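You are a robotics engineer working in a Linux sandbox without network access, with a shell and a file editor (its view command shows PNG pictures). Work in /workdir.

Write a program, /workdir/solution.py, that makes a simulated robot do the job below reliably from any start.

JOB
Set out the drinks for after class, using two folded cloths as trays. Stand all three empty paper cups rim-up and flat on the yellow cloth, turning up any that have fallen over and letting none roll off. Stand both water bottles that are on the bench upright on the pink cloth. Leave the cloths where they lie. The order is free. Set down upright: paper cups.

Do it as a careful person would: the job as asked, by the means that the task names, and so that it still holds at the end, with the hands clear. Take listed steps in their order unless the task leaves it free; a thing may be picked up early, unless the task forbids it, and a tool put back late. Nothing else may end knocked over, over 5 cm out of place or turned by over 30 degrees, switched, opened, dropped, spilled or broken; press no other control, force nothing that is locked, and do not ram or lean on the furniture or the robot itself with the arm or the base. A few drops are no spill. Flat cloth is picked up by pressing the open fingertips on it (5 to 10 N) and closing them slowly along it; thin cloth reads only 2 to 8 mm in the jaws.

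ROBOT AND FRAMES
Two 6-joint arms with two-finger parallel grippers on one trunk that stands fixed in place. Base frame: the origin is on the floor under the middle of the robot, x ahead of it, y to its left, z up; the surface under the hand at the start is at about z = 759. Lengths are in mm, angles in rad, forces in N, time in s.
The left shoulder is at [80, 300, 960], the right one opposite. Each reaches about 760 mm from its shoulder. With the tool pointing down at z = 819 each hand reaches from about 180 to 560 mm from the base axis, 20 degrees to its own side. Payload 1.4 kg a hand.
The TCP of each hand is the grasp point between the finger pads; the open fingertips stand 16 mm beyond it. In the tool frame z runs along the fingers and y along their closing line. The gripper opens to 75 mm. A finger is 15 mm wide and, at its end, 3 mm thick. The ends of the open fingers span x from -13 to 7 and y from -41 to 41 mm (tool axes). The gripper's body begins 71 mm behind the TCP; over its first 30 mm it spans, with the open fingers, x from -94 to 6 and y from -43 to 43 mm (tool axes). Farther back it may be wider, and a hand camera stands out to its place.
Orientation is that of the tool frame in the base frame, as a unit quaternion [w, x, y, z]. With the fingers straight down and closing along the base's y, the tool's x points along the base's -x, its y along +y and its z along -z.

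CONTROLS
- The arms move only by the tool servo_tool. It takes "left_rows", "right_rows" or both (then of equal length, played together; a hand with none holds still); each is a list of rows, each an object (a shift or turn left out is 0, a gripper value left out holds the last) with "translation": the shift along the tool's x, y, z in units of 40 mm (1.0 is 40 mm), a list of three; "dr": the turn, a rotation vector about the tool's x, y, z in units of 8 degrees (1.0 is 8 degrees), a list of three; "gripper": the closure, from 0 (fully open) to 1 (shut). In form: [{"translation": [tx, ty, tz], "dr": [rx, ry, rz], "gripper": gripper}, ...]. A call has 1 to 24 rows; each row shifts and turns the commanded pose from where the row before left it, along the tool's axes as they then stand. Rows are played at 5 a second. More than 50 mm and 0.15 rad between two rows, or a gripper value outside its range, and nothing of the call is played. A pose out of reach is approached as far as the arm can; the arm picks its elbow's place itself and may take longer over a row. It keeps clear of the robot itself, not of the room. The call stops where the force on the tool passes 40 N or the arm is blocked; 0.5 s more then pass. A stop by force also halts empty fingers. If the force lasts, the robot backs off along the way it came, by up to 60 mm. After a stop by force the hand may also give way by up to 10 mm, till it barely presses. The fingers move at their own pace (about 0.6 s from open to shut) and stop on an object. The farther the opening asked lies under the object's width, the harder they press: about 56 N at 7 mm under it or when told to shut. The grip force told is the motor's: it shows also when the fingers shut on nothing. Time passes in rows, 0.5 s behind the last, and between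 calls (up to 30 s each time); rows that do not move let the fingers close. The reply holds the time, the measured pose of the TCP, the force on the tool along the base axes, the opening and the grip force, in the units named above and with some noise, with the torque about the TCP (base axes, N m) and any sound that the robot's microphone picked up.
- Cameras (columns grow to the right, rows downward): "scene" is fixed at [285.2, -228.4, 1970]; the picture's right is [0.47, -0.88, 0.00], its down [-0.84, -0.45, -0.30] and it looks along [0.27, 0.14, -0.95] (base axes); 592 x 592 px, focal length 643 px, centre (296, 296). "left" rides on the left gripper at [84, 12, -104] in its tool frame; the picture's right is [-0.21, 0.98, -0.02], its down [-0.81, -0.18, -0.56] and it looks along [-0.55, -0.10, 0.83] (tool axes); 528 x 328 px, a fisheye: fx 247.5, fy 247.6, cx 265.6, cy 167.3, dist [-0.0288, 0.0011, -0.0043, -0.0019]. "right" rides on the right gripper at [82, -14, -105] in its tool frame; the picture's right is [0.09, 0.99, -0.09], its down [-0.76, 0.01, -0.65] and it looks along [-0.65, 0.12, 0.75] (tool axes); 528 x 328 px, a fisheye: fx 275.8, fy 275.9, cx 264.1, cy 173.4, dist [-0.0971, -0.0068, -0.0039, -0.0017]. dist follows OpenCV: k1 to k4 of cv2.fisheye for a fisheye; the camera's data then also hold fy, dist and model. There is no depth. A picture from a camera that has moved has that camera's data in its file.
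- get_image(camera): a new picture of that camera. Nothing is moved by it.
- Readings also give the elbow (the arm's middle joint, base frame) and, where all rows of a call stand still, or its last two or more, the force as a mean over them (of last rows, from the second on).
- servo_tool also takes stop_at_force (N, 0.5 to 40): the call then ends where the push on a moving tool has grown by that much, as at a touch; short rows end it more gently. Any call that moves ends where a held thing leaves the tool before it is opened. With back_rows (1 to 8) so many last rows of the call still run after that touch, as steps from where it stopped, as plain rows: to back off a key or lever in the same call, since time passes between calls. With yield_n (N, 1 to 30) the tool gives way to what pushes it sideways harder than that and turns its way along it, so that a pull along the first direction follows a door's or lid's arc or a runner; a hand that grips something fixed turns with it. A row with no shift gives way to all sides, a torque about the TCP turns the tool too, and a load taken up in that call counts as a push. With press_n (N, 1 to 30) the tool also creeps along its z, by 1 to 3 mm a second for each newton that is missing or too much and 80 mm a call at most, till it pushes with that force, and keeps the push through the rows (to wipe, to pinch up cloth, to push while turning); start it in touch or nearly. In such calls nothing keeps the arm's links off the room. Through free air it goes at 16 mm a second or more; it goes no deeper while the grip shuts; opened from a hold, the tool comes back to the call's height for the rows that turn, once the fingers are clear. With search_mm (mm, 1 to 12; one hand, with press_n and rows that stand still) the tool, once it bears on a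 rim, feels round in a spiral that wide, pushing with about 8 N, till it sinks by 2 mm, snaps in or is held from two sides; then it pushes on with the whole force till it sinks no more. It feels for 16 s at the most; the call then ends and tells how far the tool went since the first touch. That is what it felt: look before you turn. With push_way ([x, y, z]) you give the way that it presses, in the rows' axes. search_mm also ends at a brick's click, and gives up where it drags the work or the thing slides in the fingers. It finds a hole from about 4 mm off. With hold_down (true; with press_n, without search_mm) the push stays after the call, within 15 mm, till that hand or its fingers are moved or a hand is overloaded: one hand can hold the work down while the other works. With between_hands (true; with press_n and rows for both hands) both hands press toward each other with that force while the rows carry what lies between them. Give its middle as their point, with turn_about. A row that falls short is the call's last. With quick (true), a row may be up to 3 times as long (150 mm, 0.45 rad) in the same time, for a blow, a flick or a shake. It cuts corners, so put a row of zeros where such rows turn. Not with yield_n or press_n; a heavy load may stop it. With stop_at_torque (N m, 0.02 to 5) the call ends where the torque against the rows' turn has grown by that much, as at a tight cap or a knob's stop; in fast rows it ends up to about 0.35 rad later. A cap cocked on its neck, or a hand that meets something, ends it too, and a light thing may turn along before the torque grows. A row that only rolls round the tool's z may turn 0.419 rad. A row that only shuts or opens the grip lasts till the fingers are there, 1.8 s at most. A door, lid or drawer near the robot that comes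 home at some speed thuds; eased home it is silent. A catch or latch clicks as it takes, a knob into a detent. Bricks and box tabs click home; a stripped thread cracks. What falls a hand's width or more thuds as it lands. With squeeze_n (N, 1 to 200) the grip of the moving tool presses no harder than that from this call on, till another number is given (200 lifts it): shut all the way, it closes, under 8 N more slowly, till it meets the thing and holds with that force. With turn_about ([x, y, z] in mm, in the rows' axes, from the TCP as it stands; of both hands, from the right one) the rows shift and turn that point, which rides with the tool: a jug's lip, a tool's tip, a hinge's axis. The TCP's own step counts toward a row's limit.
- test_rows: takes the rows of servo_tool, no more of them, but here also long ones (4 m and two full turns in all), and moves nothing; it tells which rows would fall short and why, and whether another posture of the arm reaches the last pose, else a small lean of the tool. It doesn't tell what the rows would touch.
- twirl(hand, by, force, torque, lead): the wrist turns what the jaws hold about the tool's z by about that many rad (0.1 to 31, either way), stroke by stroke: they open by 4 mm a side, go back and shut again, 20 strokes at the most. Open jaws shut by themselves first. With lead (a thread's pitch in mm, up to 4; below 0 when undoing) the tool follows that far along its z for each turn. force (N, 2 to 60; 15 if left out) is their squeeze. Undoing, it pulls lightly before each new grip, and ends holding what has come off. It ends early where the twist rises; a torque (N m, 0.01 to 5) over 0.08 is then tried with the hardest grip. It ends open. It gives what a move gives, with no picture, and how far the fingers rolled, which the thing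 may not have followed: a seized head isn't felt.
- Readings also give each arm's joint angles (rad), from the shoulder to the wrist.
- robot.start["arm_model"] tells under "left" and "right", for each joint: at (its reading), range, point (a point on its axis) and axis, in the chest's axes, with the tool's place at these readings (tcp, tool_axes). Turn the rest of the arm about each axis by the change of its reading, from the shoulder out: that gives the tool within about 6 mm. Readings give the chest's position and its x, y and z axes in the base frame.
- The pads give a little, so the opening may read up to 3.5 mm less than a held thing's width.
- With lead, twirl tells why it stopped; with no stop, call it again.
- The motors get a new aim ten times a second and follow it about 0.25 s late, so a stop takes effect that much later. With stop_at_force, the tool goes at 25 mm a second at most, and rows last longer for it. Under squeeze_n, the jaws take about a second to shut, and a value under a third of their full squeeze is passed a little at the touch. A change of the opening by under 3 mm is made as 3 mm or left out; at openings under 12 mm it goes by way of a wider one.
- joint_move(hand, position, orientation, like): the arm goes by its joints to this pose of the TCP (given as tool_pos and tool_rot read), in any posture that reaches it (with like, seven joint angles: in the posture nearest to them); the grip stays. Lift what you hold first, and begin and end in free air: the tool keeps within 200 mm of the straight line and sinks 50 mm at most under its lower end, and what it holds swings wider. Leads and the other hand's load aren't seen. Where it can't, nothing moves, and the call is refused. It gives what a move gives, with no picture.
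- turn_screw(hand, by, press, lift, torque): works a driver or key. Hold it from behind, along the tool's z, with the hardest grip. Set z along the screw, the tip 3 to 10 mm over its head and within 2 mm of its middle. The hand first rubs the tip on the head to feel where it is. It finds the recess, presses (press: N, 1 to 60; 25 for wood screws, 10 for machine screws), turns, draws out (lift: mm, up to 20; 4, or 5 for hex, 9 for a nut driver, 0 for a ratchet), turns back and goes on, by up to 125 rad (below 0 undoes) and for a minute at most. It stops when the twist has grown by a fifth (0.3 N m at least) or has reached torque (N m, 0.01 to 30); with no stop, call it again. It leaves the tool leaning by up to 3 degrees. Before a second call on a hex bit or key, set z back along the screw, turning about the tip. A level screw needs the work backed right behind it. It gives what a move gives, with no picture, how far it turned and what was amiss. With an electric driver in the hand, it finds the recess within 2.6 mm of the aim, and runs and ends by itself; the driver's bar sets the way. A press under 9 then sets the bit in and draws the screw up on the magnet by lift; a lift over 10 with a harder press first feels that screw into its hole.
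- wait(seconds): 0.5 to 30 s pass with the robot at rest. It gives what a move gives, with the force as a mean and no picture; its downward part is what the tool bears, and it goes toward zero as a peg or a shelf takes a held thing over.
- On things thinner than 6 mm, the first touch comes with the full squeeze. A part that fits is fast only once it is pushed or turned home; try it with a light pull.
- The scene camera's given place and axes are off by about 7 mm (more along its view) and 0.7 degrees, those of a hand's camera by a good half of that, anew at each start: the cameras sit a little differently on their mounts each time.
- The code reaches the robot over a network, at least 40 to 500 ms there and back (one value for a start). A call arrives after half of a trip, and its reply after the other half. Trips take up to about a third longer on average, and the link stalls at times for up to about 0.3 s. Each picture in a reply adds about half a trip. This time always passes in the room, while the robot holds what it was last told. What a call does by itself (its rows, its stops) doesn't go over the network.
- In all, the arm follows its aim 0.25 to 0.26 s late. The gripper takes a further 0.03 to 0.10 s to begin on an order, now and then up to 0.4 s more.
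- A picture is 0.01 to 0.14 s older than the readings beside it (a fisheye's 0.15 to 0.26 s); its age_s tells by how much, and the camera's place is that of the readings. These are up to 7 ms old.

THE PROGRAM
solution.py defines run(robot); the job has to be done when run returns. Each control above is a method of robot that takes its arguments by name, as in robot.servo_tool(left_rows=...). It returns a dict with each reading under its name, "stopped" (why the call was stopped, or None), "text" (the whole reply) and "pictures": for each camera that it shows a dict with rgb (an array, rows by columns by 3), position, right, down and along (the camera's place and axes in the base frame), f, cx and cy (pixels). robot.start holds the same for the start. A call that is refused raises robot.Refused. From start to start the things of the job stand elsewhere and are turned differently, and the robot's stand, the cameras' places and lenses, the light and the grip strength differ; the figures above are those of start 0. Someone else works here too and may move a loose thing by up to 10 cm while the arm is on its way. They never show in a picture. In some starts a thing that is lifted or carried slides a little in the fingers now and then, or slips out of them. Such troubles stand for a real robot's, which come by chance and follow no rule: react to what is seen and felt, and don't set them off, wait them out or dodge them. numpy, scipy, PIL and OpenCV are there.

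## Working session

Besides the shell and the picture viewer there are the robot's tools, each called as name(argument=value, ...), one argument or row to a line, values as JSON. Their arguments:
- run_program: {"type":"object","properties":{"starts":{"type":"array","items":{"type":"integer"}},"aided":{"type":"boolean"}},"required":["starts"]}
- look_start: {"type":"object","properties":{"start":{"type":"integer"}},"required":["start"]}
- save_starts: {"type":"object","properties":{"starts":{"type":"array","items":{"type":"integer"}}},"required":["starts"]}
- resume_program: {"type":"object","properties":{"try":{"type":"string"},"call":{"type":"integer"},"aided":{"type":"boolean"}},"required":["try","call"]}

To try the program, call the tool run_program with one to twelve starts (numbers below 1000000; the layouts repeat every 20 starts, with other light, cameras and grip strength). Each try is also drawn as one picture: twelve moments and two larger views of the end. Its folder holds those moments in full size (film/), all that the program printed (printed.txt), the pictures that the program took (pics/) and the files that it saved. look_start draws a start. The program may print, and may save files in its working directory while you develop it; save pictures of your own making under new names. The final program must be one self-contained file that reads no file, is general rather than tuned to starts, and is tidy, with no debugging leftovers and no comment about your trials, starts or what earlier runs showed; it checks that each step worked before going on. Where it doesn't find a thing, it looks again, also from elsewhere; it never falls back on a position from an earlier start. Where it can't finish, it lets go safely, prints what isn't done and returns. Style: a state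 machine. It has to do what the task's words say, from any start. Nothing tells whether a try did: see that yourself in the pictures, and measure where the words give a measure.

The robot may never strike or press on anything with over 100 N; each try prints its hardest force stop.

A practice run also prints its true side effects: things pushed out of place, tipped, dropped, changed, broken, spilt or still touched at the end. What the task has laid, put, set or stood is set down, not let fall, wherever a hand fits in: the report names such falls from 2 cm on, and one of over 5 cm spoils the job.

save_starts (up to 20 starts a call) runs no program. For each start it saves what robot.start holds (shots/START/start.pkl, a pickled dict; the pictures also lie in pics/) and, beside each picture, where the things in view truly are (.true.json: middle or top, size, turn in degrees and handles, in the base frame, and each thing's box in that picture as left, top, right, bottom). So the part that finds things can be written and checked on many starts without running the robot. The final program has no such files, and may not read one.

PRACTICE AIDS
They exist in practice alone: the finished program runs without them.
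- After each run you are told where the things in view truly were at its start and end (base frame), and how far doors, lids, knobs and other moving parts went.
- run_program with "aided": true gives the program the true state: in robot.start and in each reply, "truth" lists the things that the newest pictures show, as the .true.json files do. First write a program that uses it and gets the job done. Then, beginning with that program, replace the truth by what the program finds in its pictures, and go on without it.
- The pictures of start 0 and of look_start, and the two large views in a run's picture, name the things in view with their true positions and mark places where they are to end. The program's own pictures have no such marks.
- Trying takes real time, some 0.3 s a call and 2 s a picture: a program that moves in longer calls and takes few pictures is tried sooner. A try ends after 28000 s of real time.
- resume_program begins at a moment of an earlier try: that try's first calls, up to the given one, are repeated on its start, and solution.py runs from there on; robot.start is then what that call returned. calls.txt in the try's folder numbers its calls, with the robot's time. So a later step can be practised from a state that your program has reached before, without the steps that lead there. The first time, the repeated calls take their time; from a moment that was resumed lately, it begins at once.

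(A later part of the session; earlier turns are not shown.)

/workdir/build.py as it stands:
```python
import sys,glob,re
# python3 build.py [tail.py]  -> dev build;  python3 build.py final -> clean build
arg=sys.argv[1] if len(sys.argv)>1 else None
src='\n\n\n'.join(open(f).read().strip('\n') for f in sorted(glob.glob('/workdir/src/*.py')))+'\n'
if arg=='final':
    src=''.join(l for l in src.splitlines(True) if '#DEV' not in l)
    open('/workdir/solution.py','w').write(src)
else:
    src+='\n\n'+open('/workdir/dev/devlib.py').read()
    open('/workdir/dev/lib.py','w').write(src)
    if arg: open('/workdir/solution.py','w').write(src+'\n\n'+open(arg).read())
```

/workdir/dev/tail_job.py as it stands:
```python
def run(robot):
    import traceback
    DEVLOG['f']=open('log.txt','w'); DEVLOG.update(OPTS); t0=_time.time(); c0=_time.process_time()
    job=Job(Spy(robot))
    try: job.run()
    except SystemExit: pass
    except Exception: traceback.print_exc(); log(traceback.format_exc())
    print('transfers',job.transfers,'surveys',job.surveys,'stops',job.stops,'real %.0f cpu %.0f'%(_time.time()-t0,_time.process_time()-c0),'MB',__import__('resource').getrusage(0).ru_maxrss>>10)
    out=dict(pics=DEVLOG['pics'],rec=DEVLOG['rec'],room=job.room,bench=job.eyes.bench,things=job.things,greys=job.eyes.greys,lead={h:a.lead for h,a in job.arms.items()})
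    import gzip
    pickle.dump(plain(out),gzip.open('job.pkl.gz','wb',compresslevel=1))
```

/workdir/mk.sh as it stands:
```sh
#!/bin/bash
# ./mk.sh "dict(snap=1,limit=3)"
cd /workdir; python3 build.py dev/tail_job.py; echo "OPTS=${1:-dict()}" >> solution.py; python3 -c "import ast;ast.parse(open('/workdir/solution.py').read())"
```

```bash
cd /workdir && cat src/70_plan.py src/75_course.py
```

```text
# ---------------------------------------------------------------- planning

# A grip in a thing's axes: the tool's pose and the way out of it; the jaws' width for
# taking, holding and letting go; how far off the jaws may be; the squeeze; the
# greatest tilt of the thing that it bears; and its cost.
Grip = namedtuple("Grip", "name p R out opening width release leeway squeeze tilt cost")
Hold = namedtuple("Hold", "hand grip frame")
Transfer = namedtuple("Transfer", "thing goal pick place")

LIFT = 32.0
SLANT = 22 * DEG                     # between the tool's z and the way the fingers point
POINTING = turn(1, SLANT)[:, 2]
FINGERTIP = np.array([-1.0, 0.0, 16.0])


def pad_points():
    """Points all over the front part of a finger's pad."""
    z = np.arange(16, -40, -1.0)
    x = np.linspace(FINGER_EDGE, np.interp(-z, -FINGER[:, 0], FINGER[:, 1]), 20)
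    return np.stack([x, 0 * x, z + 0 * x], -1).reshape(-1, 3)


def rim_grips(cup):
    """Pinches of the rim, one finger inside the cup."""
    grips, pad = [], pad_points()
    wall = turn(1, cup.taper)
    for flip, lean in itertools.product((-1, 1), (-50, -42, -30, -15, 0, 15, 30, 42, 50)):
        R = turn(2, flip * np.pi / 2) @ turn(1, np.pi + lean * DEG - SLANT)
        along, high = (pad @ R.T)[:, 1:].T
        for depth in range(25, 9, -1):
            inside = along[high < high.min() + depth]
            if np.ptp(inside) < 38:
                break
        bow = np.ptp(inside) ** 2 / (8 * cup.size[2])
        p = [-bow / 2, -(inside.min() + inside.max()) / 2, -high.min() - depth]
        out = -wall @ R @ POINTING * (depth + 22) / np.cos(lean * DEG)
        grips.append(Grip("rim", [cup.size[2], 0, cup.height] + wall @ p, wall @ R, out,
                          24, 4, 18, 2.2, 20, np.pi, 0.5 * abs(lean / 50) ** 3))
    return grips


def foot_grips(cup):
    """Grips across the foot of a fallen cup. The last ones, for a far cup, barely span it."""
    grips, leans = [], np.outer([70, 90, 110, 55, 40, 20, 80, 100, 30], [1, -1]).ravel() * DEG
    for (depth, cost), lean in itertools.product(((9, 0.5), (1, 1.2), (-6, 2.4), (-11, 4)), leans):
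        R = turn(1, lean - SLANT)
        tip = ([depth * np.sin(lean), 0, 7 + depth * np.cos(lean)] if depth > 5
               else [depth * np.sign(lean), 0, 11])
        grips.append(Grip("foot", tip - R @ FINGERTIP, R, -45 * R @ POINTING,
                          JAW_MAX, 2 * cup.radii[0], JAW_MAX, 1.6, 8, np.pi, cost))
    return grips


def cap_grips(bottle):
    """Grips of the cap of a bottle that stands."""
    grips = []
    for lean in (-15, 0, 15, 30, 45, 60, 72):
        R = turn(1, np.pi - lean * DEG)
        grips.append(Grip("cap", 0.965 * bottle.height * UP + R @ [8, 0, 2], R,
                          45 * unit(0.6 * UP - R[:, 2]), 56, 2 * bottle.size[1], 56, 2.5, 200, 0.5,
                          0.5 * abs((lean - 20) / 50) ** 3))
    return grips


def body_grips(bottle):
    """Grips round a fallen bottle."""
    grips = []
    for lean in (50, 65, 80, 100, -80, -100, 115, 130, 150, 30, -30, -50, -65, -115, -130, -150):
        R = turn(1, np.pi - lean * DEG)
        grips.append(Grip("body", 0.5 * bottle.height * UP + R @ [6, 0, -2], R, -60 * R @ POINTING,
                          JAW_MAX, 2 * bottle.radii[0], JAW_MAX, 2.0, 25, np.pi, 1.0))
    return grips


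# For each kind of thing: its usual grips, and the spare ones for when it has fallen.
GRIPS = {Cup: (rim_grips, foot_grips), Bottle: (cap_grips, body_grips)}


def tool_pose(thing, frame, grip):
    """The tool's pose in a grip, `frame` being the thing's axes."""
    return thing.foot + frame @ grip.p, frame @ grip.R


def raised(hand, p, R):
    """The TCP's place after a lift; a stretched arm has to come back a little for it."""
    back = unit((arm_root(hand) - p) * [1, 1, 0])
    elbow = ik(hand, p + LIFT * UP, R)[..., 2:3]
    return p + LIFT * UP + back * np.interp(elbow, [0.25, 0.7], [12, 0])


def crowding(gap):
    return np.where(gap < 0, np.inf, 0.6 * np.exp(-np.maximum(gap, 0) / 9))


class Site:
    """A thing at a place, with every hold by which a hand can take or leave it there."""

    def __init__(self, thing, grips, room, vacant=True):
        self.thing, self.grips, self.vacant, self.gaps = thing, grips, vacant, {}
        frames = frame_along(thing.axis) @ turn(2, np.arange(0, 360, 15 if vacant else 5) * DEG)
        parts = []
        for h, hand in enumerate(HANDS):
            p, R = map(np.array, zip(*[tool_pose(thing, frames, grip) for grip in grips]))
            out = np.array([frames @ grip.out for grip in grips])
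            q = ik(hand, np.stack([p, p + out, raised(hand, p, R)], 2), R[:, :, None])
            for g, grip in enumerate(grips):
                spins = np.flatnonzero((joint_room(q[g]).min(1) > -0.1) & (q[g, ..., 2].min(1) > 0.3)
                                       & (thing.tilt <= grip.tilt))
                if not len(spins):
                    continue
                read = room.models[hand].readings(q[g, spins], rounds=2)
                slack = joint_room(read).min(1)
                centres, radii = room.balls(hand, q[g, spins], grip.opening)
                gaps = np.minimum(room.distance(hand, centres), centres[..., 2] - room.z + 2) - radii
                own = (thing.distance(centres[:, :2]) - radii)[..., radii > 16]
                costs = (grip.cost + crowding(gaps.min((1, 2))) + crowding(120 * slack)
                         + crowding(10 * own.min((1, 2))) + 0.03 * norm(read[:, 0, 4:])
                         + np.interp(read[:, 0, 2], [0.46, 0.65, 0.85, 1.1], [3, 0.9, 0.15, 0]))
                keep = np.isfinite(costs)
                parts.append((np.full(keep.sum(), h * len(grips) + g), frames[spins[keep]],
                              costs[keep], centres[keep].astype(np.float32)))
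                self.radii = radii
        self.keys, self.frames, self.costs, self.centres = (
            map(np.concatenate, zip(*parts)) if parts else np.zeros((4, 0), int))

    def costs_among(self, things):
        """The cost of each hold while these other things are there."""
        costs = self.costs
        for other in things if len(costs) else ():
            if other not in self.gaps:
                gaps = (other.distance(self.centres) - self.radii).min((1, 2))
                self.gaps[other] = crowding(gaps) + self.hindrance(other)
            costs = costs + self.gaps[other]
        return costs

    def hindrance(self, other):
        """What it costs that the other thing stands in this one's place, or hangs over it."""
        shell = self.thing.shell(8, 24)
        if self.vacant:
            return np.inf if other.distance(shell).min() < 0.5 else 0.0
        overlap = -other.distance(shell + np.arange(0, 130, 20)[:, None, None] * UP).min()
        propped = other.lowest() > self.thing.lowest() + 25
        return 8.0 if overlap > (-4 if propped else 25) else 0.04 * max(overlap, 0)

    def best_by_grip(self, things):
        best = np.full(2 * len(self.grips), np.inf)
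        np.minimum.at(best, self.keys, self.costs_among(things))
        return best

    def hold(self, key, things):
        best = np.argmin(np.where(self.keys == key, self.costs_among(things), np.inf))
        return Hold(HANDS[key // len(self.grips)], self.grips[key % len(self.grips)],
                    self.frames[best])


def stands_on(thing, cloth):
    """Whether a thing stands flat on a cloth, its foot hardly over the edge."""
    return (thing.tilt < thing.MOST_TILT and abs(thing.lowest() - cloth.z) < 10
            and cloth.inset(thing.foot)[0] > 0.7 * thing.radii[0])


def arrangements(model, cloth, fixed):
    """Sets of places on the cloth for the things that are to join the fixed ones, the best first."""
    foot, wide = model.radii[0], 2 * model.radii.max()
    taken = np.reshape([thing.middle[:2] for thing in fixed], (-1, 2))

    def margins(x):
        places = np.vstack([x.reshape(-1, 2), taken])
        gaps = [norm(a - b) - wide for i, a in enumerate(x.reshape(-1, 2)) for b in places[i + 1:]]
        return cloth.inset(x.reshape(-1, 2)) - foot, np.array(gaps)

    def strain(x):
        edges, gaps = margins(x)
        return np.logaddexp(0, np.r_[model.FROM_EDGE[1] - edges, model.APART[1] - gaps] / 5)

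    found = []
    for angle in np.arange(12) * np.pi / 6 / model.COUNT if len(fixed) < model.COUNT else ():
        start = list(cloth.middle + 55 * (ring(model.COUNT) @ turn(2, angle))[:, :2])
        for place in taken:
            start.pop(np.argmin(norm(start - place)))
        fit = least_squares(strain, np.ravel(start), diff_step=1e-3, x_scale=5.0, max_nfev=40)
        edges, gaps = margins(fit.x)
        if edges.min() > model.FROM_EDGE[0] and gaps.min() > model.APART[0]:
            found.append((fit.cost, fit.x.reshape(-1, 2)))
    distinct = []
    for cost, places in sorted(found, key=lambda entry: entry[0]):
        if all(norm(places[:, None] - other).min(1).max() > 22 for _, other in distinct):
            distinct.append((cost, places))
    return [(0.3 * cost, [model.resting(xy, UP, cloth.z) for xy in places])
            for cost, places in distinct[:4]] if len(fixed) < model.COUNT else [(0.0, [])]


def stop_places(room, things, model, axes, count):
    """Poses on the bare bench between the arms in which a thing may be left on its way."""
    spots = level_grid((320, -300), (700, 310), 15.0, room.z).reshape(-1, 3)
    places = []
    for axis in axes:
        body = model.resting(np.zeros(2), axis, 0)
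        lying = abs(axis[2]) < 0.9
        heights = np.linspace(0.1, 0.85, 4) * body.height
        along = spots[:, None] + body.foot + heights[:, None] * axis
        need = body.radius(heights) + (15 if lying else 10)
        bare = (room.clutter.bare_around(along) - need).min(1)
        free = np.min([np.full(len(spots), 30)]
                      + [(thing.distance(along) - need).min(1) for thing in things], 0)
        merit = np.minimum(bare, 20) + free - 0.25 * norm(spots[:, :2] - [470, 0])
        merit[bare < 0] = -np.inf
        for _ in range(count):
            if np.isfinite(merit.max()):
                spot = spots[np.argmax(merit)]
                merit[norm(spots - spot) < (110 if lying else 65)] = -np.inf
                places.append(model.resting(spot[:2], axis, room.z))
    return places


class Planner:
    """Finds the order, the hands, the grips and the stops on the way.

    A thorough one also lays fallen things down elsewhere to get a better hold of them.
    After failures, the grips' costs are shuffled so that others get their turn.
    """

    LEFT_OUT = 30.0

    def __init__(self, room, things, thorough, failures):
        self.room, self.things = room, things
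        self.stops, self.layouts, self.settled, self.starts = {}, {}, [], []
        chance = np.random.RandomState(failures)
        for kind in GRIPS:
            alike = [thing for thing in things if type(thing) is kind]
            fixed, layouts = self.settle(alike, room.cloths[kind.CLOTH])
            self.settled += fixed
            if len(fixed) == len(alike):
                continue
            model = alike[0]
            grips, places = GRIPS[kind][0](model), stop_places(room, things, model, [UP], 9)
            fallen = [thing for thing in alike if thing.tilt > 0.5]
            if thorough and fallen:
                grips += self.spare_grips(fallen)
                places += stop_places(room, things, model, model.lying_axes(12), 6)
            grips = [grip._replace(cost=grip.cost + chance.uniform(0, min(0.4 * failures, 2)))
                     for grip in grips]
            self.stops[kind] = [Site(place, grips, room) for place in places]
            self.layouts[kind] = [(cost, [Site(slot, grips, room) for slot in slots])
                                  for cost, slots in layouts]
            self.starts += [Site(thing, grips, room, vacant=False)
                            for thing in alike if thing not in fixed]

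    @staticmethod
    def settle(alike, cloth):
        """The things that may stay on the cloth, and the arrangements for the rest."""
        standing = [thing for thing in alike if stands_on(thing, cloth)]
        for count in range(len(standing), -1, -1) if alike else ():
            for fixed in itertools.combinations(standing, count):
                layouts = arrangements(alike[0], cloth, fixed)
                if layouts:
                    return fixed, layouts
        return (), [(0.0, [])]

    def spare_grips(self, fallen):
        """The firmest of the spare grips, and those that suit the fallen things best."""
        grips, chosen = GRIPS[type(fallen[0])][1](fallen[0]), set(range(6))
        for thing in fallen:
            site = Site(thing, grips, self.room, vacant=False)
            for among in ([], [other for other in self.things if other is not thing]):
                costs = site.best_by_grip(among)
                chosen |= {key % len(grips) for key in np.argsort(costs)[:6] if costs[key] < np.inf}
        return [grips[k] for k in sorted(chosen)]

    def routes(self, start, goals, others):
        """For each goal: the cost of getting there, and the first transfer's site and grip."""
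        sites = goals + self.stops[type(start.thing)]
        holds = np.array([site.best_by_grip(others) for site in sites])
        first = 1 + start.best_by_grip(others) + holds
        cost, via = first.min(1), np.arange(len(sites))
        hops = 1 + (holds[len(goals):, None] + holds).min(2)
        for _ in range(2 if len(hops) else 0):
            onward = cost[len(goals):, None] + hops
            better = onward.min(0) < cost
            via = np.where(better, via[len(goals) + onward.argmin(0)], via)
            cost = np.minimum(cost, onward.min(0))
        return [(cost[k], sites[via[k]], first[via[k]].argmin()) for k in range(len(goals))]

    def search(self, starts, slots, placed, memo):
        """The least cost of bringing the things at `starts` to `slots`, and the first step."""
        if (starts, slots) not in memo:
            best = self.LEFT_OUT * len(starts), None
            for start in starts:
                rest = tuple(site for site in starts if site is not start)
                others = placed + [site.thing for site in rest]
                goals = [slot for slot in slots if type(slot.thing) is type(start.thing)]
                for goal, (cost, site, key) in zip(goals, goals and self.routes(start, goals, others)):
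                    if cost < best[0]:
                        cost += self.search(rest, tuple(slot for slot in slots if slot is not goal),
                                            placed + [goal.thing], memo)[0]
                        if cost < best[0]:
                            best = cost, (start, site, key, others)
            memo[starts, slots] = best
        return memo[starts, slots]

    def cheapest(self):
        """Tries the arrangements on one cloth after the other."""
        chosen = {kind: layouts[0] for kind, layouts in self.layouts.items()}
        best = (np.inf if chosen else 0.0), None
        for kind in self.layouts:
            for layout in self.layouts[kind]:
                trial = {**chosen, kind: layout}
                slots = tuple(slot for _, slots in trial.values() for slot in slots)
                cost, step = self.search(tuple(self.starts), slots, self.settled, {})
                cost += sum(cost for cost, _ in trial.values())
                if cost < best[0]:
                    best, chosen = (cost, step), trial
        return best


def next_transfer(room, things, failures):
    """The first transfer of the best plan, or None if nothing more can be done."""
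    for thorough in (False, True):
        cost, step = Planner(room, things, thorough, failures).cheapest()
        if cost < Planner.LEFT_OUT:
            break
    DEVLOG['cost'] = cost  #DEV
    if step is None:
        return None
    start, site, key, others = step
    return Transfer(start.thing, site.thing, start.hold(key, others), site.hold(key, others))
class Vicinity:
    """Where a thing that has gone astray may be. It is kept out of as far as possible."""

    def __init__(self, middle, top):
        self.middle, self.top = middle[:2], top

    def distance(self, points):
        out = np.maximum(norm(points[..., :2] - self.middle) - 140, points[..., 2] - self.top)
        return 8 + np.maximum(out, out / 25)


class Course:
    """Finds ways among the things for one arm and what it holds, in true joint angles."""

    LEVERS = np.array([480, 480, 380, 230, 190, 110.0])

    def __init__(self, room, hand, things, width, held, droop):
        self.room, self.hand, self.things = room, hand, things
        self.width, self.held, self.droop = width, held, droop

    def gaps(self, q, only=None):
        """How near each posture comes to anything, or to only one thing."""
        centres, radii = self.room.balls(self.hand, q, self.width)
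        if only:
            return (only.distance(centres) - radii).min(1)
        if self.held:
            p, R = fk(self.hand, q)
            shell = p[:, None] + self.held.shell(7, 14) @ transposed(R)
            shell -= np.clip(shell[..., 2:] - self.room.z - LIFT, 0, self.droop) * UP
            centres, radii = np.hstack([centres, shell]), np.r_[radii, np.zeros(shell.shape[1])]
        distances = [self.room.distance(self.hand, centres), centres[..., 2] - self.room.z]
        return (np.min(distances + [thing.distance(centres) for thing in self.things], 0)
                - radii).min(1)

    def toll(self, q):
        """The cost per mm of passing through postures: high near things, or with a load tipped."""
        gaps = self.gaps(q)
        toll = 1 + (30 / (np.maximum(gaps, 0) + 4)) ** 2 + 150 * np.maximum(-gaps, 0)
        if self.held and self.held.HEAVY:
            toll += 60 * (1 - (fk(self.hand, q)[1] @ self.held.axis)[:, 2])
        return toll

    def steps(self, a, b):
        return np.linspace(a, b, 3 + int(norm((b - a) * self.LEVERS) / 18))[1:]

    def waypoints(self, start, goal, count):
        """Postures above and beside the two ends and the line between them."""
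        chance = np.random.RandomState(count)
        share = np.clip(chance.uniform(-0.5, 1.5, (count, 1)), 0, 1)
        p, R = fk(self.hand, start + share * (goal - start))
        if self.held and self.held.HEAVY and (R[0] @ self.held.axis)[2] > 0.7:
            R = np.array([swing(one @ self.held.axis, UP) @ one for one in R])
        far = chance.uniform(20, 400, (count, 1))
        back = unit((arm_root(self.hand) - p) * [1, 1, 0])
        aside = unit(chance.normal(size=(count, 3)) + (UP + 0.3 * back) * (1 + far / 120))
        q = bent_enough(ik(self.hand, p + aside * far, R), 0.8)
        errors = self.room.models[self.hand].joint_errors(np.clip(q, Q_MIN, Q_MAX))
        return np.clip(q - errors, Q_MIN, Q_MAX) + errors

    def way(self, start, goal):
        """The cheapest way found by a lazy roadmap search, in short steps, and if it is free."""
        least = min(0.0, *self.gaps(np.array([start, goal]))) - 1.5
        for count in (110, 300):
            nodes = np.vstack([start, goal, self.waypoints(start, goal, count)])
            tolls = self.toll(nodes)
            useful = (tolls < 15) | (np.arange(len(nodes)) < 2)
            nodes, tolls = nodes[useful], np.minimum(tolls[useful], 30)
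            lengths = norm((nodes[:, None] - nodes) * self.LEVERS)
            costs = 1.3 * lengths + 30 + 12 * (tolls[:, None] + tolls - 2)
            tried, best = set(), (np.inf, None)
            for _ in range(2 * count):
                bound, before = dijkstra(costs, indices=1, return_predecessors=True)
                if best[0] < 1.15 * bound[0]:
                    break
                route = [0]
                while route[-1] != 1:
                    route.append(before[route[-1]])
                legs = list(zip(route, route[1:]))
                for i, j in set(legs) - tried:
                    toll = self.toll(self.steps(nodes[i], nodes[j])[:-1]).mean()
                    costs[i, j] = costs[j, i] = max(30 + lengths[i, j] * toll, costs[i, j])
                    tried |= {(i, j), (j, i)}
                best = min(best, (sum(costs[leg] for leg in legs), legs))
            way = np.vstack([self.steps(nodes[i], nodes[j]) for i, j in best[1]])
            log('   way', len(tried) // 2, len(best[1]), best[0], self.gaps(way)[[0, -1]], self.gaps(way).min())  #DEV
            if self.gaps(way).min() > least:
                return way, True
        return way, False
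```

```bash
cd /workdir && cat dev/devlib.py; cat dev/ed.py; ls runs | tail -14; df -h /workdir | tail -1
```

```text
# ---- dev helpers
import pickle, time as _time
np.set_printoptions(suppress=True, linewidth=200, precision=2)
DEVLOG = {'f': None, 'rec': [], 'pics': [], 't': 0, 'quiet': False}
def log(*a):
    if DEVLOG['quiet']: return
    print(f"[{DEVLOG['t']:.0f}]", *[np.round(x, 2) if isinstance(x, (float, np.floating)) else x for x in a], file=DEVLOG['f'], flush=True)
def trace(kind, arm, x):
    if kind == 'servo':
        DEVLOG['t'] = x['time_s']
        extra = [l for l in x['text'].split('\n') if not l.startswith(('left_', 'right_', 'time_s', 'chest', 'head pan', 'stops so')) and 'joints allow' not in l]
        if extra or x['stopped']: log('  reply:', x['stopped'], extra)
        DEVLOG['rec'].append((kind, arm.hand, x['time_s'], arm.aim.copy(), arm.q.copy(), arm.way.copy(), arm.load, arm.force, arm.width, x[arm.hand + '_grip_force']))
    else:
        DEVLOG['rec'].append((kind, arm.hand, DEVLOG['t'], np.array(x), arm.q.copy()))
def truths(name):
    return [t for t in DEVLOG.get('truth') or [] if t['name'].endswith(name)]
def watch(job, state):
    DEVLOG['state'] = state.__name__
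    if DEVLOG.get('limit') and job.transfers >= DEVLOG['limit'] and state.__name__ in ('plan', 'survey'): raise SystemExit
def keep(job, thing, seen, views):
    if len(views) > 4 or DEVLOG['f'] is None: return
    T = truths(thing.NAME)
    if T:
        t = min(T, key=lambda t: norm(seen.middle - t['centre']))
        if norm(seen.middle - t['centre']) < 70: log('      vs truth', seen.middle - t['centre'], 'tilt', t['tilt'], t['foot_top_z'], t['centre'])
    if DEVLOG['state'] == 'reach' and norm(thing.middle - job.transfer.thing.middle) > 25: return
    if DEVLOG.get('last') is views: return
    DEVLOG['last'] = views
    n = DEVLOG['n'] = DEVLOG.get('n', 0) + 1
    tiles = []
    views = views[::-1]
    for v in views:
        im = cv2.resize(v.rgb[..., ::-1], None, fx=2, fy=2)
        for b, c in ((thing, (0, 0, 255)), (seen, (0, 255, 0))):
            o = b.outline(v)
            for uv in v.project(b.edge_points(o[0], o[1])): cv2.circle(im, tuple(np.clip(uv * 2 + .5, -999, 9999).astype(int).tolist()), 1, c, -1)
        if v is views[0] and v.camera != 'scene': tiles.append(cv2.resize(im, (644, 400), interpolation=cv2.INTER_AREA))
        else: tiles.append(cv2.getRectSubPix(im, (330, 400), tuple(np.clip(v.project(seen.middle) * 2, 0, np.array(im.shape[1::-1]) - 1).tolist())))
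    cv2.imwrite('look%02d_%s.jpg' % (n, DEVLOG['state']), np.hstack(tiles)); log('      look', n)
    spool((n, DEVLOG['state'], thing, seen, list(job.things), [slim(v) for v in views], DEVLOG.get('truth'), job.tool()))
def plain(o):
    if isinstance(o,dict): return {k:plain(v) for k,v in o.items()}
    if isinstance(o,Stance): return ('__S',tuple(o))
    if isinstance(o,(list,tuple)): return [plain(v) for v in o]
    if isinstance(o,(Body,View,Room,Clutter,Cloth,Bench,ArmModel)): return ('__O',type(o).__name__,plain(o.__dict__))
    return o
def spool(e):
    import gzip
    with gzip.open('pics.pkl.gz', 'ab', compresslevel=1) as f: pickle.dump(plain(e), f)
def slim(v):
    import copy
    v = copy.copy(v); v.tone = None; return v
def snap(job, tag):
    if not DEVLOG.get('snap'): return
    DEVLOG['truth'] = None
    T = [job.robot.get_image(camera=c)['pictures'][c]['rgb'][..., ::-1] for c in (job.arm.hand, OTHER[job.arm.hand])]
    n = DEVLOG['n'] = DEVLOG.get('n', 0) + 1
    cv2.imwrite('look%02d_%s.jpg' % (n, tag), np.hstack(T))
    T = truths(job.transfer.thing.NAME); p = job.tool()[0]
    if T:
        t = min(T, key=lambda t: norm((job.held.carried(*job.tool()).middle if job.held else job.transfer.thing.middle) - t['centre'])); log('      snap', n, tag, t['centre'], t['tilt'], t['foot_top_z'], 'w', job.arm.width)
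class Spy:
    def __init__(self, robot): self.r = robot
    def __getattr__(self, k): return getattr(self.r, k)
    def wait(self, **k):
        DEVLOG['truth'] = None; return self.r.wait(**k)
    def get_image(self, **k):
        r = self.r.get_image(**k); DEVLOG['truth'] = (DEVLOG.get('truth') or []) + (r.get('truth') or []); return r
def revive(d, pics=True):
    import gzip
    def back(o):
        if isinstance(o, dict): return {k: back(v) for k, v in o.items()}
        if isinstance(o, list): return [back(v) for v in o]
        if isinstance(o, tuple):
            if o[0] == '__S': return Stance(*o[1])
            x = object.__new__(globals()[o[1]]); x.__dict__.update(back(o[2])); return x
        return o
    J = back(pickle.load(gzip.open(d + '/job.pkl.gz')))
    if not J['pics'] and pics:
        f = gzip.open(d + '/pics.pkl.gz')
        while f.peek(1): J['pics'].append(back(pickle.load(f)))
    for e in J['pics']:
        for v in e[5]: v.classify(J['greys'][v.camera], J['room'].z)
    return J
def stock(job, views):
    log('   STOCK', [(t.NAME[0], *np.round(t.middle).astype(int).tolist(), round(t.tilt / DEG)) for t in job.things])
    if DEVLOG.get('stock'): spool((-job.surveys, 'stock', None, None, list(job.things), [slim(v) for v in views], None, None))
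def final(job):
    if job.room: print('END', [(t.NAME[0], round(t.tilt / DEG, 1), round(float(job.room.cloths[t.CLOTH].inset(t.foot)[0] - t.radii[0]))) for t in job.things])
def ed(f,*pairs):
    import glob
    f=glob.glob('/workdir/src/%s*'%f)[0] if f[0].isdigit() else f
    s=open(f).read()
    for a,b in zip(pairs[::2],pairs[1::2]):
        if isinstance(a,tuple):
            i=s.index(a[0]); j=s.index(a[1],i+1) if a[1] else len(s); s=s[:i]+b+s[j:]
        else:
            assert s.count(a)==1,(s.count(a),a); s=s.replace(a,b)
    open(f,'w').write(s)
015_start8
015_start9
016_start0
016_start101
016_start102
016_start104
016_start105
016_start106
016_start111
016_start112
016_start113
016_start116
016_start118
016_start9
/dev/vda        252G  8.7G   73G  11% /
```

```bash
cd /workdir && ./mk.sh "dict(snap=0,limit=16,stock=1)" && grep -n "len(pairs)" solution.py; free -m
```

```text
               total        used        free      shared  buff/cache   available
Mem:            3984         379        2926          13         914        3605
Swap:              0           0           0
```

run_program(
  starts=[203,206,207,208,210,214,215,217,219,211],
  aided=true,
)

```text
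start 203: the program ran to its end; ended at 613 s after 433 calls; force stops 0; side effects: none; picture: runs/017_start203/film.png
truly, at the start (base frame, mm): 
truly, at the end (base frame, mm): 
truly, parts that move: silver collar handle turns from 0 (shut) to 42 (open) degrees: -0 at the start, -0 to -0 on the way, -0 at the end; silver collar handle turns from 0 (shut) to 42 (open) degrees: -0 at the start, -0 to -0 on the way, -0 at the end; silver collar handle turns from 0 (shut) to 42 (open) degrees: -0 at the start, -0 to -0 on the way, -0 at the end; cream box front latch turns from 0 (shut) to 100 (open) degrees: 30 at the start, 30 to 30 on the way, 30 at the end; silver collar handle turns from 0 (shut) to 42 (open) degrees: 0 at the start, 0 to 0 on the way, 0 at the end; silver collar handle turns from 0 (shut) to 42 (open) degrees: -0 at the start, -0 to -0 on the way, -0 at the end
Done: 3 of 3 cups stand on the yellow cloth.
Done: 2 of 2 bottles stand on the pink cloth.
END [('b', 3.1, 13), ('b', 3.2, 20), ('c', 0.3, -1), ('c', 2.0, -4), ('c', 2.2, 4)]
transfers 7 surveys 2 stops 0 real 906 cpu 99 MB 277

start 206: the program ran to its end; ended at 522 s after 341 calls; force stops 0; side effects: none; picture: runs/017_start206/film.png
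truly, at the start (base frame, mm): 
truly, at the end (base frame, mm): 
truly, parts that move: cream box front latch turns from 0 (shut) to 100 (open) degrees: 30 at the start, 30 to 30 on the way, 30 at the end; silver collar handle turns from 0 (shut) to 42 (open) degrees: -0 at the start, -0 to -0 on the way, -0 at the end; silver collar handle turns from 0 (shut) to 42 (open) degrees: -0 at the start, -0 to -0 on the way, -0 at the end; silver collar handle turns from 0 (shut) to 42 (open) degrees: -0 at the start, -0 to -0 on the way, -0 at the end; silver collar handle turns from 0 (shut) to 42 (open) degrees: 0 at the start, 0 to 0 on the way, 0 at the end
Done: 3 of 3 cups stand on the yellow cloth.
Done: 2 of 2 bottles stand on the pink cloth.
END [('c', 1.1, -1), ('b', 1.6, 11), ('b', 1.8, 12), ('c', 1.6, 1), ('c', 1.9, -1)]
transfers 5 surveys 2 stops 0 real 714 cpu 59 MB 276

start 207: the program ran to its end; ended at 695 s after 386 calls; force stops 0; side effects: none; picture: runs/017_start207/film.png
truly, at the start (base frame, mm): paper cup middle [677.0, -124.0, 798.0], turned 23.0 degrees; folded cleaning cloth middle [444.0, -172.0, 769.0]; paper cup middle [741.0, -241.0, 812.0], turned 17.0 degrees; paper cup middle [613.0, -166.0, 812.0], turned 87.0 degrees; water bottle middle [622.0, 9.0, 866.0], turned 178.0 degrees; folded cleaning cloth middle [434.0, 355.0, 769.0]; water bottle middle [712.0, -314.0, 866.0], turned 94.0 degrees; chalk block middle [585.0, -382.0, 779.0], turned -29.0 degrees; lid middle [712.0, -314.0, 969.0], turned 94.0 degrees; cream box front latch middle [773.0, -337.0, 912.0], turned to 30.0 degrees (shut 0.0, open 100.0); lid middle [622.0, 9.0, 969.0], turned 178.0 degrees
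truly, at the end (base frame, mm): paper cup middle [382.0, -189.0, 827.0], turned 34.0 degrees; folded cleaning cloth middle [445.0, -171.0, 768.0]; paper cup middle [472.0, -132.0, 827.0], turned 9.0 degrees; paper cup middle [469.0, -239.0, 827.0], turned 109.0 degrees; water bottle middle [471.0, 329.0, 878.0], turned -148.0 degrees; folded cleaning cloth middle [434.0, 355.0, 768.0]; water bottle middle [394.0, 384.0, 874.0], turned -147.0 degrees; lid middle [389.0, 385.0, 977.0], turned -147.0 degrees; lid middle [468.0, 329.0, 981.0], turned -148.0 degrees; chalk block middle [585.0, -382.0, 779.0], turned -29.0 degrees
truly, parts that move: cream box front latch turns from 0 (shut) to 100 (open) degrees: 30 at the start, 30 to 30 on the way, 30 at the end; silver collar handle turns from 0 (shut) to 42 (open) degrees: -0 at the start, -0 to -0 on the way, -0 at the end; silver collar handle turns from 0 (shut) to 42 (open) degrees: -0 at the start, -0 to -0 on the way, -0 at the end; silver collar handle turns from 0 (shut) to 42 (open) degrees: -0 at the start, -0 to -0 on the way, -0 at the end; silver collar handle turns from 0 (shut) to 42 (open) degrees: -0 at the start, -0 to -0 on the way, -0 at the end; grey lid handle slides from 0 (shut) to 12 (open) mm: -0 at the start, -0 to -0 on the way, -0 at the end; silver collar handle turns from 0 (shut) to 42 (open) degrees: 0 at the start, 0 to 0 on the way, 0 at the end; silver collar handle turns from 0 (shut) to 42 (open) degrees: -0 at the start, -0 to -0 on the way, -0 at the end
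Done: 3 of 3 cups stand on the yellow cloth.
Done: 2 of 2 bottles stand on the pink cloth.
END [('b', 1.7, 13), ('b', 2.2, 16), ('c', 1.1, -2), ('c', 0.6, 4), ('c', 2.3, 2)]
transfers 6 surveys 2 stops 0 real 970 cpu 60 MB 276

start 208: the program ran to its end; ended at 793 s after 423 calls; force stops 0; side effects: none; picture: runs/017_start208/film.png
truly, at the start (base frame, mm): paper cup middle [625.0, 137.0, 794.0], turned -115.0 degrees; folded cleaning cloth middle [396.0, -7.0, 768.0]; paper cup middle [776.0, -117.0, 794.0], turned -30.0 degrees; paper cup middle [742.0, -32.0, 818.0], turned 66.0 degrees; water bottle middle [726.0, 112.0, 865.0], turned -4.0 degrees; folded cleaning cloth middle [527.0, 341.0, 768.0]; water bottle middle [729.0, -231.0, 865.0], turned 100.0 degrees; chalk block middle [610.0, -365.0, 801.0], turned -10.0 degrees; lid middle [729.0, -231.0, 968.0], turned 100.0 degrees; lid middle [726.0, 112.0, 968.0], turned -4.0 degrees
truly, at the end (base frame, mm): paper cup middle [441.0, 2.0, 834.0], turned 25.0 degrees; folded cleaning cloth middle [397.0, -7.0, 766.0]; paper cup middle [340.0, 33.0, 831.0], turned -48.0 degrees; paper cup middle [365.0, -69.0, 833.0], turned 124.0 degrees; water bottle middle [570.0, 343.0, 877.0], turned 22.0 degrees; folded cleaning cloth middle [527.0, 341.0, 767.0]; water bottle middle [478.0, 340.0, 873.0], turned -171.0 degrees; lid middle [473.0, 340.0, 976.0], turned -171.0 degrees; lid middle [570.0, 346.0, 981.0], turned 22.0 degrees; chalk block middle [610.0, -365.0, 801.0], turned -10.0 degrees
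truly, parts that move: silver collar handle turns from 0 (shut) to 42 (open) degrees: -0 at the start, -0 to -0 on the way, -0 at the end; silver collar handle turns from 0 (shut) to 42 (open) degrees: -0 at the start, -0 to -0 on the way, -0 at the end; silver collar handle turns from 0 (shut) to 42 (open) degrees: -0 at the start, -0 to -0 on the way, -0 at the end; cream box front latch turns from 0 (shut) to 100 (open) degrees: 30 at the start, 30 to 30 on the way, 30 at the end; grey lid handle slides from 0 (shut) to 12 (open) mm: -0 at the start, -0 to -0 on the way, -0 at the end; silver collar handle turns from 0 (shut) to 42 (open) degrees: -0 at the start, -0 to -0 on the way, -0 at the end; silver collar handle turns from 0 (shut) to 42 (open) degrees: 0 at the start, 0 to 0 on the way, 0 at the end
Done: 3 of 3 cups stand on the yellow cloth.
Done: 2 of 2 bottles stand on the pink cloth.
END [('c', 1.9, 4), ('c', 0.5, 7), ('b', 1.5, 11), ('b', 3.0, 18), ('c', 2.8, 6)]
transfers 7 surveys 2 stops 0 real 1102 cpu 103 MB 277

start 210: the program ran to its end; ended at 517 s after 386 calls; force stops 0; side effects: none; picture: runs/017_start210/film.png
truly, at the start (base frame, mm): paper cup middle [711.0, 223.0, 808.0], turned 8.0 degrees; folded cleaning cloth middle [448.0, -15.0, 779.0]; paper cup middle [625.0, -138.0, 807.0], turned -120.0 degrees; paper cup middle [678.0, 28.0, 823.0], turned -55.0 degrees; water bottle middle [721.0, 134.0, 876.0], turned -76.0 degrees; folded cleaning cloth middle [418.0, 233.0, 779.0]; water bottle middle [698.0, -188.0, 876.0], turned -95.0 degrees; chalk block middle [685.0, -342.0, 790.0], turned 14.0 degrees; lid middle [698.0, -188.0, 980.0], turned -95.0 degrees; lid middle [721.0, 134.0, 980.0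], turned -76.0 degrees; cream box front latch middle [820.0, -175.0, 922.0], turned to 30.0 degrees (shut 0.0, open 100.0)
truly, at the end (base frame, mm): paper cup middle [476.0, 46.0, 838.0], turned -145.0 degrees; folded cleaning cloth middle [449.0, -15.0, 778.0]; paper cup middle [469.0, -57.0, 838.0], turned -147.0 degrees; paper cup middle [381.0, 0.0, 838.0], turned -109.0 degrees; water bottle middle [455.0, 205.0, 888.0], turned -77.0 degrees; folded cleaning cloth middle [418.0, 233.0, 778.0]; water bottle middle [378.0, 261.0, 884.0], turned -54.0 degrees; lid middle [373.0, 264.0, 987.0], turned -54.0 degrees; lid middle [454.0, 205.0, 992.0], turned -77.0 degrees
truly, parts that move: cream box front latch turns from 0 (shut) to 100 (open) degrees: 30 at the start, 30 to 30 on the way, 30 at the end; silver collar handle turns from 0 (shut) to 42 (open) degrees: -0 at the start, -0 to -0 on the way, -0 at the end; silver collar handle turns from 0 (shut) to 42 (open) degrees: -0 at the start, -0 to -0 on the way, -0 at the end; silver collar handle turns from 0 (shut) to 42 (open) degrees: -0 at the start, -0 to -0 on the way, -0 at the end; grey lid handle slides from 0 (shut) to 12 (open) mm: -0 at the start, -0 to -0 on the way, -0 at the end; silver collar handle turns from 0 (shut) to 42 (open) degrees: -0 at the start, -0 to -0 on the way, -0 at the end; silver collar handle turns from 0 (shut) to 42 (open) degrees: 0 at the start, 0 to 0 on the way, 0 at the end
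Done: 3 of 3 cups stand on the yellow cloth.
Done: 2 of 2 bottles stand on the pink cloth.
END [('c', 1.6, 4), ('c', 1.6, 0), ('c', 2.6, 3), ('b', 0.6, 15), ('b', 3.6, 17)]
transfers 6 surveys 2 stops 0 real 741 cpu 57 MB 277

start 214: the program ran to its end; ended at 651 s after 385 calls; force stops 0; side effects: none; picture: runs/017_start214/film.png
truly, at the start (base frame, mm): paper cup middle [686.0, 258.0, 814.0], turned -100.0 degrees; folded cleaning cloth middle [457.0, 36.0, 764.0]; paper cup middle [650.0, -244.0, 818.0], turned -76.0 degrees; paper cup middle [673.0, -47.0, 814.0], turned 130.0 degrees; water bottle middle [659.0, 183.0, 861.0], turned -84.0 degrees; folded cleaning cloth middle [440.0, 325.0, 764.0]; water bottle middle [678.0, -182.0, 861.0], turned -71.0 degrees; chalk block middle [627.0, -325.0, 785.0], turned 23.0 degrees; lid middle [659.0, 183.0, 965.0], turned -84.0 degrees; lid middle [678.0, -182.0, 965.0], turned -71.0 degrees; cream box front latch middle [840.0, -239.0, 907.0], turned to 30.0 degrees (shut 0.0, open 100.0)
truly, at the end (base frame, mm): paper cup middle [436.0, 78.0, 830.0], turned -143.0 degrees; folded cleaning cloth middle [457.0, 36.0, 763.0]; paper cup middle [442.0, -28.0, 829.0], turned 6.0 degrees; paper cup middle [529.0, 27.0, 830.0], turned 174.0 degrees; water bottle middle [478.0, 300.0, 873.0], turned -74.0 degrees; folded cleaning cloth middle [440.0, 325.0, 763.0]; water bottle middle [400.0, 353.0, 869.0], turned 90.0 degrees; lid middle [399.0, 356.0, 973.0], turned 90.0 degrees; lid middle [478.0, 301.0, 977.0], turned -74.0 degrees; chalk block middle [621.0, -327.0, 785.0], turned -153.0 degrees
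truly, parts that move: cream box front latch turns from 0 (shut) to 100 (open) degrees: 30 at the start, 30 to 30 on the way, 30 at the end; silver collar handle turns from 0 (shut) to 42 (open) degrees: -0 at the start, -0 to -0 on the way, -0 at the end; silver collar handle turns from 0 (shut) to 42 (open) degrees: -0 at the start, -0 to -0 on the way, -0 at the end; silver collar handle turns from 0 (shut) to 42 (open) degrees: -0 at the start, -0 to -0 on the way, -0 at the end; grey lid handle slides from 0 (shut) to 12 (open) mm: -0 at the start, -0 to -0 on the way, -0 at the end; silver collar handle turns from 0 (shut) to 42 (open) degrees: 0 at the start, 0 to 0 on the way, 0 at the end; silver collar handle turns from 0 (shut) to 42 (open) degrees: -0 at the start, -0 to -0 on the way, -0 at the end
Done: 3 of 3 cups stand on the yellow cloth.
Done: 2 of 2 bottles stand on the pink cloth.
END [('c', 1.6, 6), ('b', 0.7, 15), ('b', 2.3, 18), ('c', 1.2, -2), ('c', 1.4, 5)]
transfers 6 surveys 2 stops 0 real 855 cpu 56 MB 276

start 215: the program ran to its end; ended at 705 s after 428 calls; force stops 0; side effects: none; picture: runs/017_start215/film.png
truly, at the start (base frame, mm): paper cup middle [480.0, 152.0, 795.0], turned 43.0 degrees; folded cleaning cloth middle [339.0, -18.0, 769.0]; paper cup middle [594.0, -196.0, 795.0], turned 75.0 degrees; paper cup middle [638.0, -66.0, 820.0], turned -69.0 degrees; water bottle middle [596.0, 70.0, 866.0], turned -20.0 degrees; folded cleaning cloth middle [323.0, 412.0, 769.0]; water bottle middle [503.0, -165.0, 866.0], turned 137.0 degrees; chalk block middle [520.0, -293.0, 802.0], turned -52.0 degrees; lid middle [503.0, -165.0, 969.0], turned 137.0 degrees; lid middle [596.0, 70.0, 969.0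], turned -20.0 degrees; sponge middle [568.0, -586.0, 776.0]; silver collar handle middle [790.0, 244.0, 782.0], turned to -0.0 degrees (shut 0.0, open 42.0); spring collar middle [787.0, 265.0, 777.0], turned 138.0 degrees; grey lid handle middle [777.0, -463.0, 777.0], slid to -0.0 (shut 0.0, open 12.0); box lid middle [777.0, -463.0, 770.0], turned -13.0 degrees
truly, at the end (base frame, mm): paper cup middle [290.0, 26.0, 835.0], turned 64.0 degrees; folded cleaning cloth middle [339.0, -18.0, 768.0]; paper cup middle [304.0, -74.0, 835.0], turned -113.0 degrees; paper cup middle [385.0, -12.0, 835.0], turned -35.0 degrees; water bottle middle [366.0, 411.0, 878.0], turned 25.0 degrees; folded cleaning cloth middle [323.0, 412.0, 768.0]; water bottle middle [270.0, 409.0, 874.0], turned -105.0 degrees; lid middle [364.0, 411.0, 982.0], turned 25.0 degrees; lid middle [269.0, 415.0, 978.0], turned -105.0 degrees; chalk block middle [520.0, -293.0, 802.0], turned -52.0 degrees; sponge middle [568.0, -586.0, 776.0]
truly, parts that move: silver collar handle turns from 0 (shut) to 42 (open) degrees: -0 at the start, -0 to -0 on the way, -0 at the end; grey lid handle slides from 0 (shut) to 12 (open) mm: -0 at the start, -0 to -0 on the way, -0 at the end; silver collar handle turns from 0 (shut) to 42 (open) degrees: -0 at the start, -0 to -0 on the way, -0 at the end; silver collar handle turns from 0 (shut) to 42 (open) degrees: -0 at the start, -0 to -0 on the way, -0 at the end; silver collar handle turns from 0 (shut) to 42 (open) degrees: 0 at the start, 0 to 0 on the way, 0 at the end; cream box front latch turns from 0 (shut) to 100 (open) degrees: 30 at the start, 30 to 30 on the way, 30 at the end; silver collar handle turns from 0 (shut) to 42 (open)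 degrees: -0 at the start, -0 to -0 on the way, -0 at the end
Done: 3 of 3 cups stand on the yellow cloth.
Done: 2 of 2 bottles stand on the pink cloth.
END [('c', 1.6, 5), ('b', 0.9, 14), ('b', 3.2, 10), ('c', 0.9, 6), ('c', 1.5, 6)]
transfers 7 surveys 2 stops 0 real 962 cpu 104 MB 277

start 217: the program ran to its end; ended at 518 s after 386 calls; force stops 0; side effects: none; picture: runs/017_start217/film.png
truly, at the start (base frame, mm): paper cup middle [544.0, 397.0, 797.0], turned 81.0 degrees; folded cleaning cloth middle [370.0, 24.0, 767.0]; paper cup middle [546.0, -72.0, 797.0], turned -158.0 degrees; paper cup middle [658.0, 22.0, 814.0], turned 60.0 degrees; water bottle middle [628.0, 337.0, 864.0], turned 43.0 degrees; folded cleaning cloth middle [327.0, 419.0, 767.0]; water bottle middle [517.0, -167.0, 864.0], turned 180.0 degrees; lid middle [517.0, -167.0, 967.0], turned 180.0 degrees; chalk block middle [642.0, -232.0, 777.0], turned 31.0 degrees; plate post middle [575.0, 775.0, 842.0], turned -67.0 degrees; sponge middle [653.0, -579.0, 774.0]; cream box front latch middle [777.0, -189.0, 910.0], turned to 30.0 degrees (shut 0.0, open 100.0); lid middle [628.0, 337.0, 967.0], turned 43.0 degrees
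truly, at the end (base frame, mm): paper cup middle [430.0, -15.0, 829.0], turned 126.0 degrees; folded cleaning cloth middle [370.0, 23.0, 766.0]; paper cup middle [399.0, 87.0, 828.0], turned 109.0 degrees; paper cup middle [326.0, 5.0, 830.0], turned 6.0 degrees; water bottle middle [374.0, 405.0, 875.0], turned 62.0 degrees; folded cleaning cloth middle [327.0, 420.0, 765.0]; water bottle middle [280.0, 436.0, 872.0], turned -89.0 degrees; lid middle [376.0, 404.0, 979.0], turned 62.0 degrees; lid middle [278.0, 432.0, 975.0], turned -89.0 degrees
truly, parts that move: cream box front latch turns from 0 (shut) to 100 (open) degrees: 30 at the start, 30 to 30 on the way, 30 at the end; silver collar handle turns from 0 (shut) to 42 (open) degrees: -0 at the start, -0 to -0 on the way, -0 at the end; silver collar handle turns from 0 (shut) to 42 (open) degrees: -0 at the start, -0 to -0 on the way, -0 at the end; silver collar handle turns from 0 (shut) to 42 (open) degrees: 0 at the start, 0 to 0 on the way, 0 at the end; silver collar handle turns from 0 (shut) to 42 (open) degrees: -0 at the start, -0 to -0 on the way, -0 at the end; silver collar handle turns from 0 (shut) to 42 (open) degrees: -0 at the start, -0 to -0 on the way, -0 at the end
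Done: 3 of 3 cups stand on the yellow cloth.
Done: 2 of 2 bottles stand on the pink cloth.
END [('c', 0.7, 1), ('c', 1.2, -1), ('c', 1.3, -3), ('b', 1.1, 17), ('b', 2.8, 14)]
transfers 6 surveys 2 stops 0 real 764 cpu 56 MB 276

start 219: the program ran to its end; ended at 549 s after 394 calls; force stops 0; side effects: none; picture: runs/017_start219/film.png
truly, at the start (base frame, mm): 
truly, at the end (base frame, mm): 
truly, parts that move: silver collar handle turns from 0 (shut) to 42 (open) degrees: -0 at the start, -0 to -0 on the way, -0 at the end; silver collar handle turns from 0 (shut) to 42 (open) degrees: -0 at the start, -0 to -0 on the way, -0 at the end; silver collar handle turns from 0 (shut) to 42 (open) degrees: 0 at the start, 0 to 0 on the way, 0 at the end; cream box front latch turns from 0 (shut) to 100 (open) degrees: 30 at the start, 30 to 30 on the way, 30 at the end; silver collar handle turns from 0 (shut) to 42 (open) degrees: -0 at the start, -0 to -0 on the way, -0 at the end; silver collar handle turns from 0 (shut) to 42 (open) degrees: -0 at the start, -0 to -0 on the way, -0 at the end; silver collar handle turns from 0 (shut) to 42 (open) degrees: -0 at the start, -0 to -0 on the way, -0 at the end
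Done: 3 of 3 cups stand on the yellow cloth.
Done: 2 of 2 bottles stand on the pink cloth.
END [('b', 2.5, 14), ('b', 2.3, 17), ('c', 1.0, 0), ('c', 1.1, 0), ('c', 1.4, -1)]
transfers 6 surveys 2 stops 0 real 757 cpu 62 MB 276

start 211: the program ran to its end; ended at 581 s after 386 calls; force stops 0; side effects: none; picture: runs/017_start211/film.png
truly, at the start (base frame, mm): paper cup middle [620.0, 285.0, 789.0], turned -16.0 degrees; folded cleaning cloth middle [463.0, 407.0, 760.0]; paper cup middle [438.0, -82.0, 789.0], turned -82.0 degrees; paper cup middle [626.0, 36.0, 806.0], turned 87.0 degrees; water bottle middle [670.0, 133.0, 857.0], turned -73.0 degrees; folded cleaning cloth middle [439.0, 78.0, 760.0]; water bottle middle [527.0, -71.0, 857.0], turned -65.0 degrees; lid middle [527.0, -71.0, 961.0], turned -65.0 degrees; chalk block middle [673.0, -239.0, 771.0], turned -19.0 degrees; lid middle [670.0, 133.0, 961.0], turned -73.0 degrees; silver collar handle middle [829.0, 305.0, 773.0], turned to -0.0 degrees (shut 0.0, open 42.0); spring collar middle [822.0, 325.0, 768.0], turned 145.0 degrees
truly, at the end (base frame, mm): paper cup middle [527.0, 378.0, 820.0], turned -96.0 degrees; folded cleaning cloth middle [463.0, 407.0, 759.0]; paper cup middle [482.0, 473.0, 821.0], turned -130.0 degrees; paper cup middle [426.0, 384.0, 821.0], turned 141.0 degrees; water bottle middle [475.0, 107.0, 869.0], turned -103.0 degrees; folded cleaning cloth middle [439.0, 78.0, 759.0]; water bottle middle [400.0, 48.0, 865.0], turned 5.0 degrees; lid middle [470.0, 110.0, 972.0], turned -103.0 degrees; lid middle [395.0, 45.0, 969.0], turned 5.0 degrees
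truly, parts that move: silver collar handle turns from 0 (shut) to 42 (open) degrees: -0 at the start, -0 to -0 on the way, -0 at the end; silver collar handle turns from 0 (shut) to 42 (open) degrees: -0 at the start, -0 to -0 on the way, -0 at the end; silver collar handle turns from 0 (shut) to 42 (open) degrees: -0 at the start, -0 to -0 on the way, -0 at the end; cream box front latch turns from 0 (shut) to 100 (open) degrees: 30 at the start, 30 to 30 on the way, 30 at the end; silver collar handle turns from 0 (shut) to 42 (open) degrees: -0 at the start, -0 to -0 on the way, -0 at the end; silver collar handle turns from 0 (shut) to 42 (open) degrees: 0 at the start, 0 to 0 on the way, 0 at the end
Done: 3 of 3 cups stand on the yellow cloth.
Done: 2 of 2 bottles stand on the pink cloth.
END [('c', 1.6, -1), ('b', 3.0, 17), ('c', 1.2, 9), ('c', 1.1, -1), ('b', 3.0, 13)]
transfers 6 surveys 2 stops 0 real 749 cpu 58 MB 276
```

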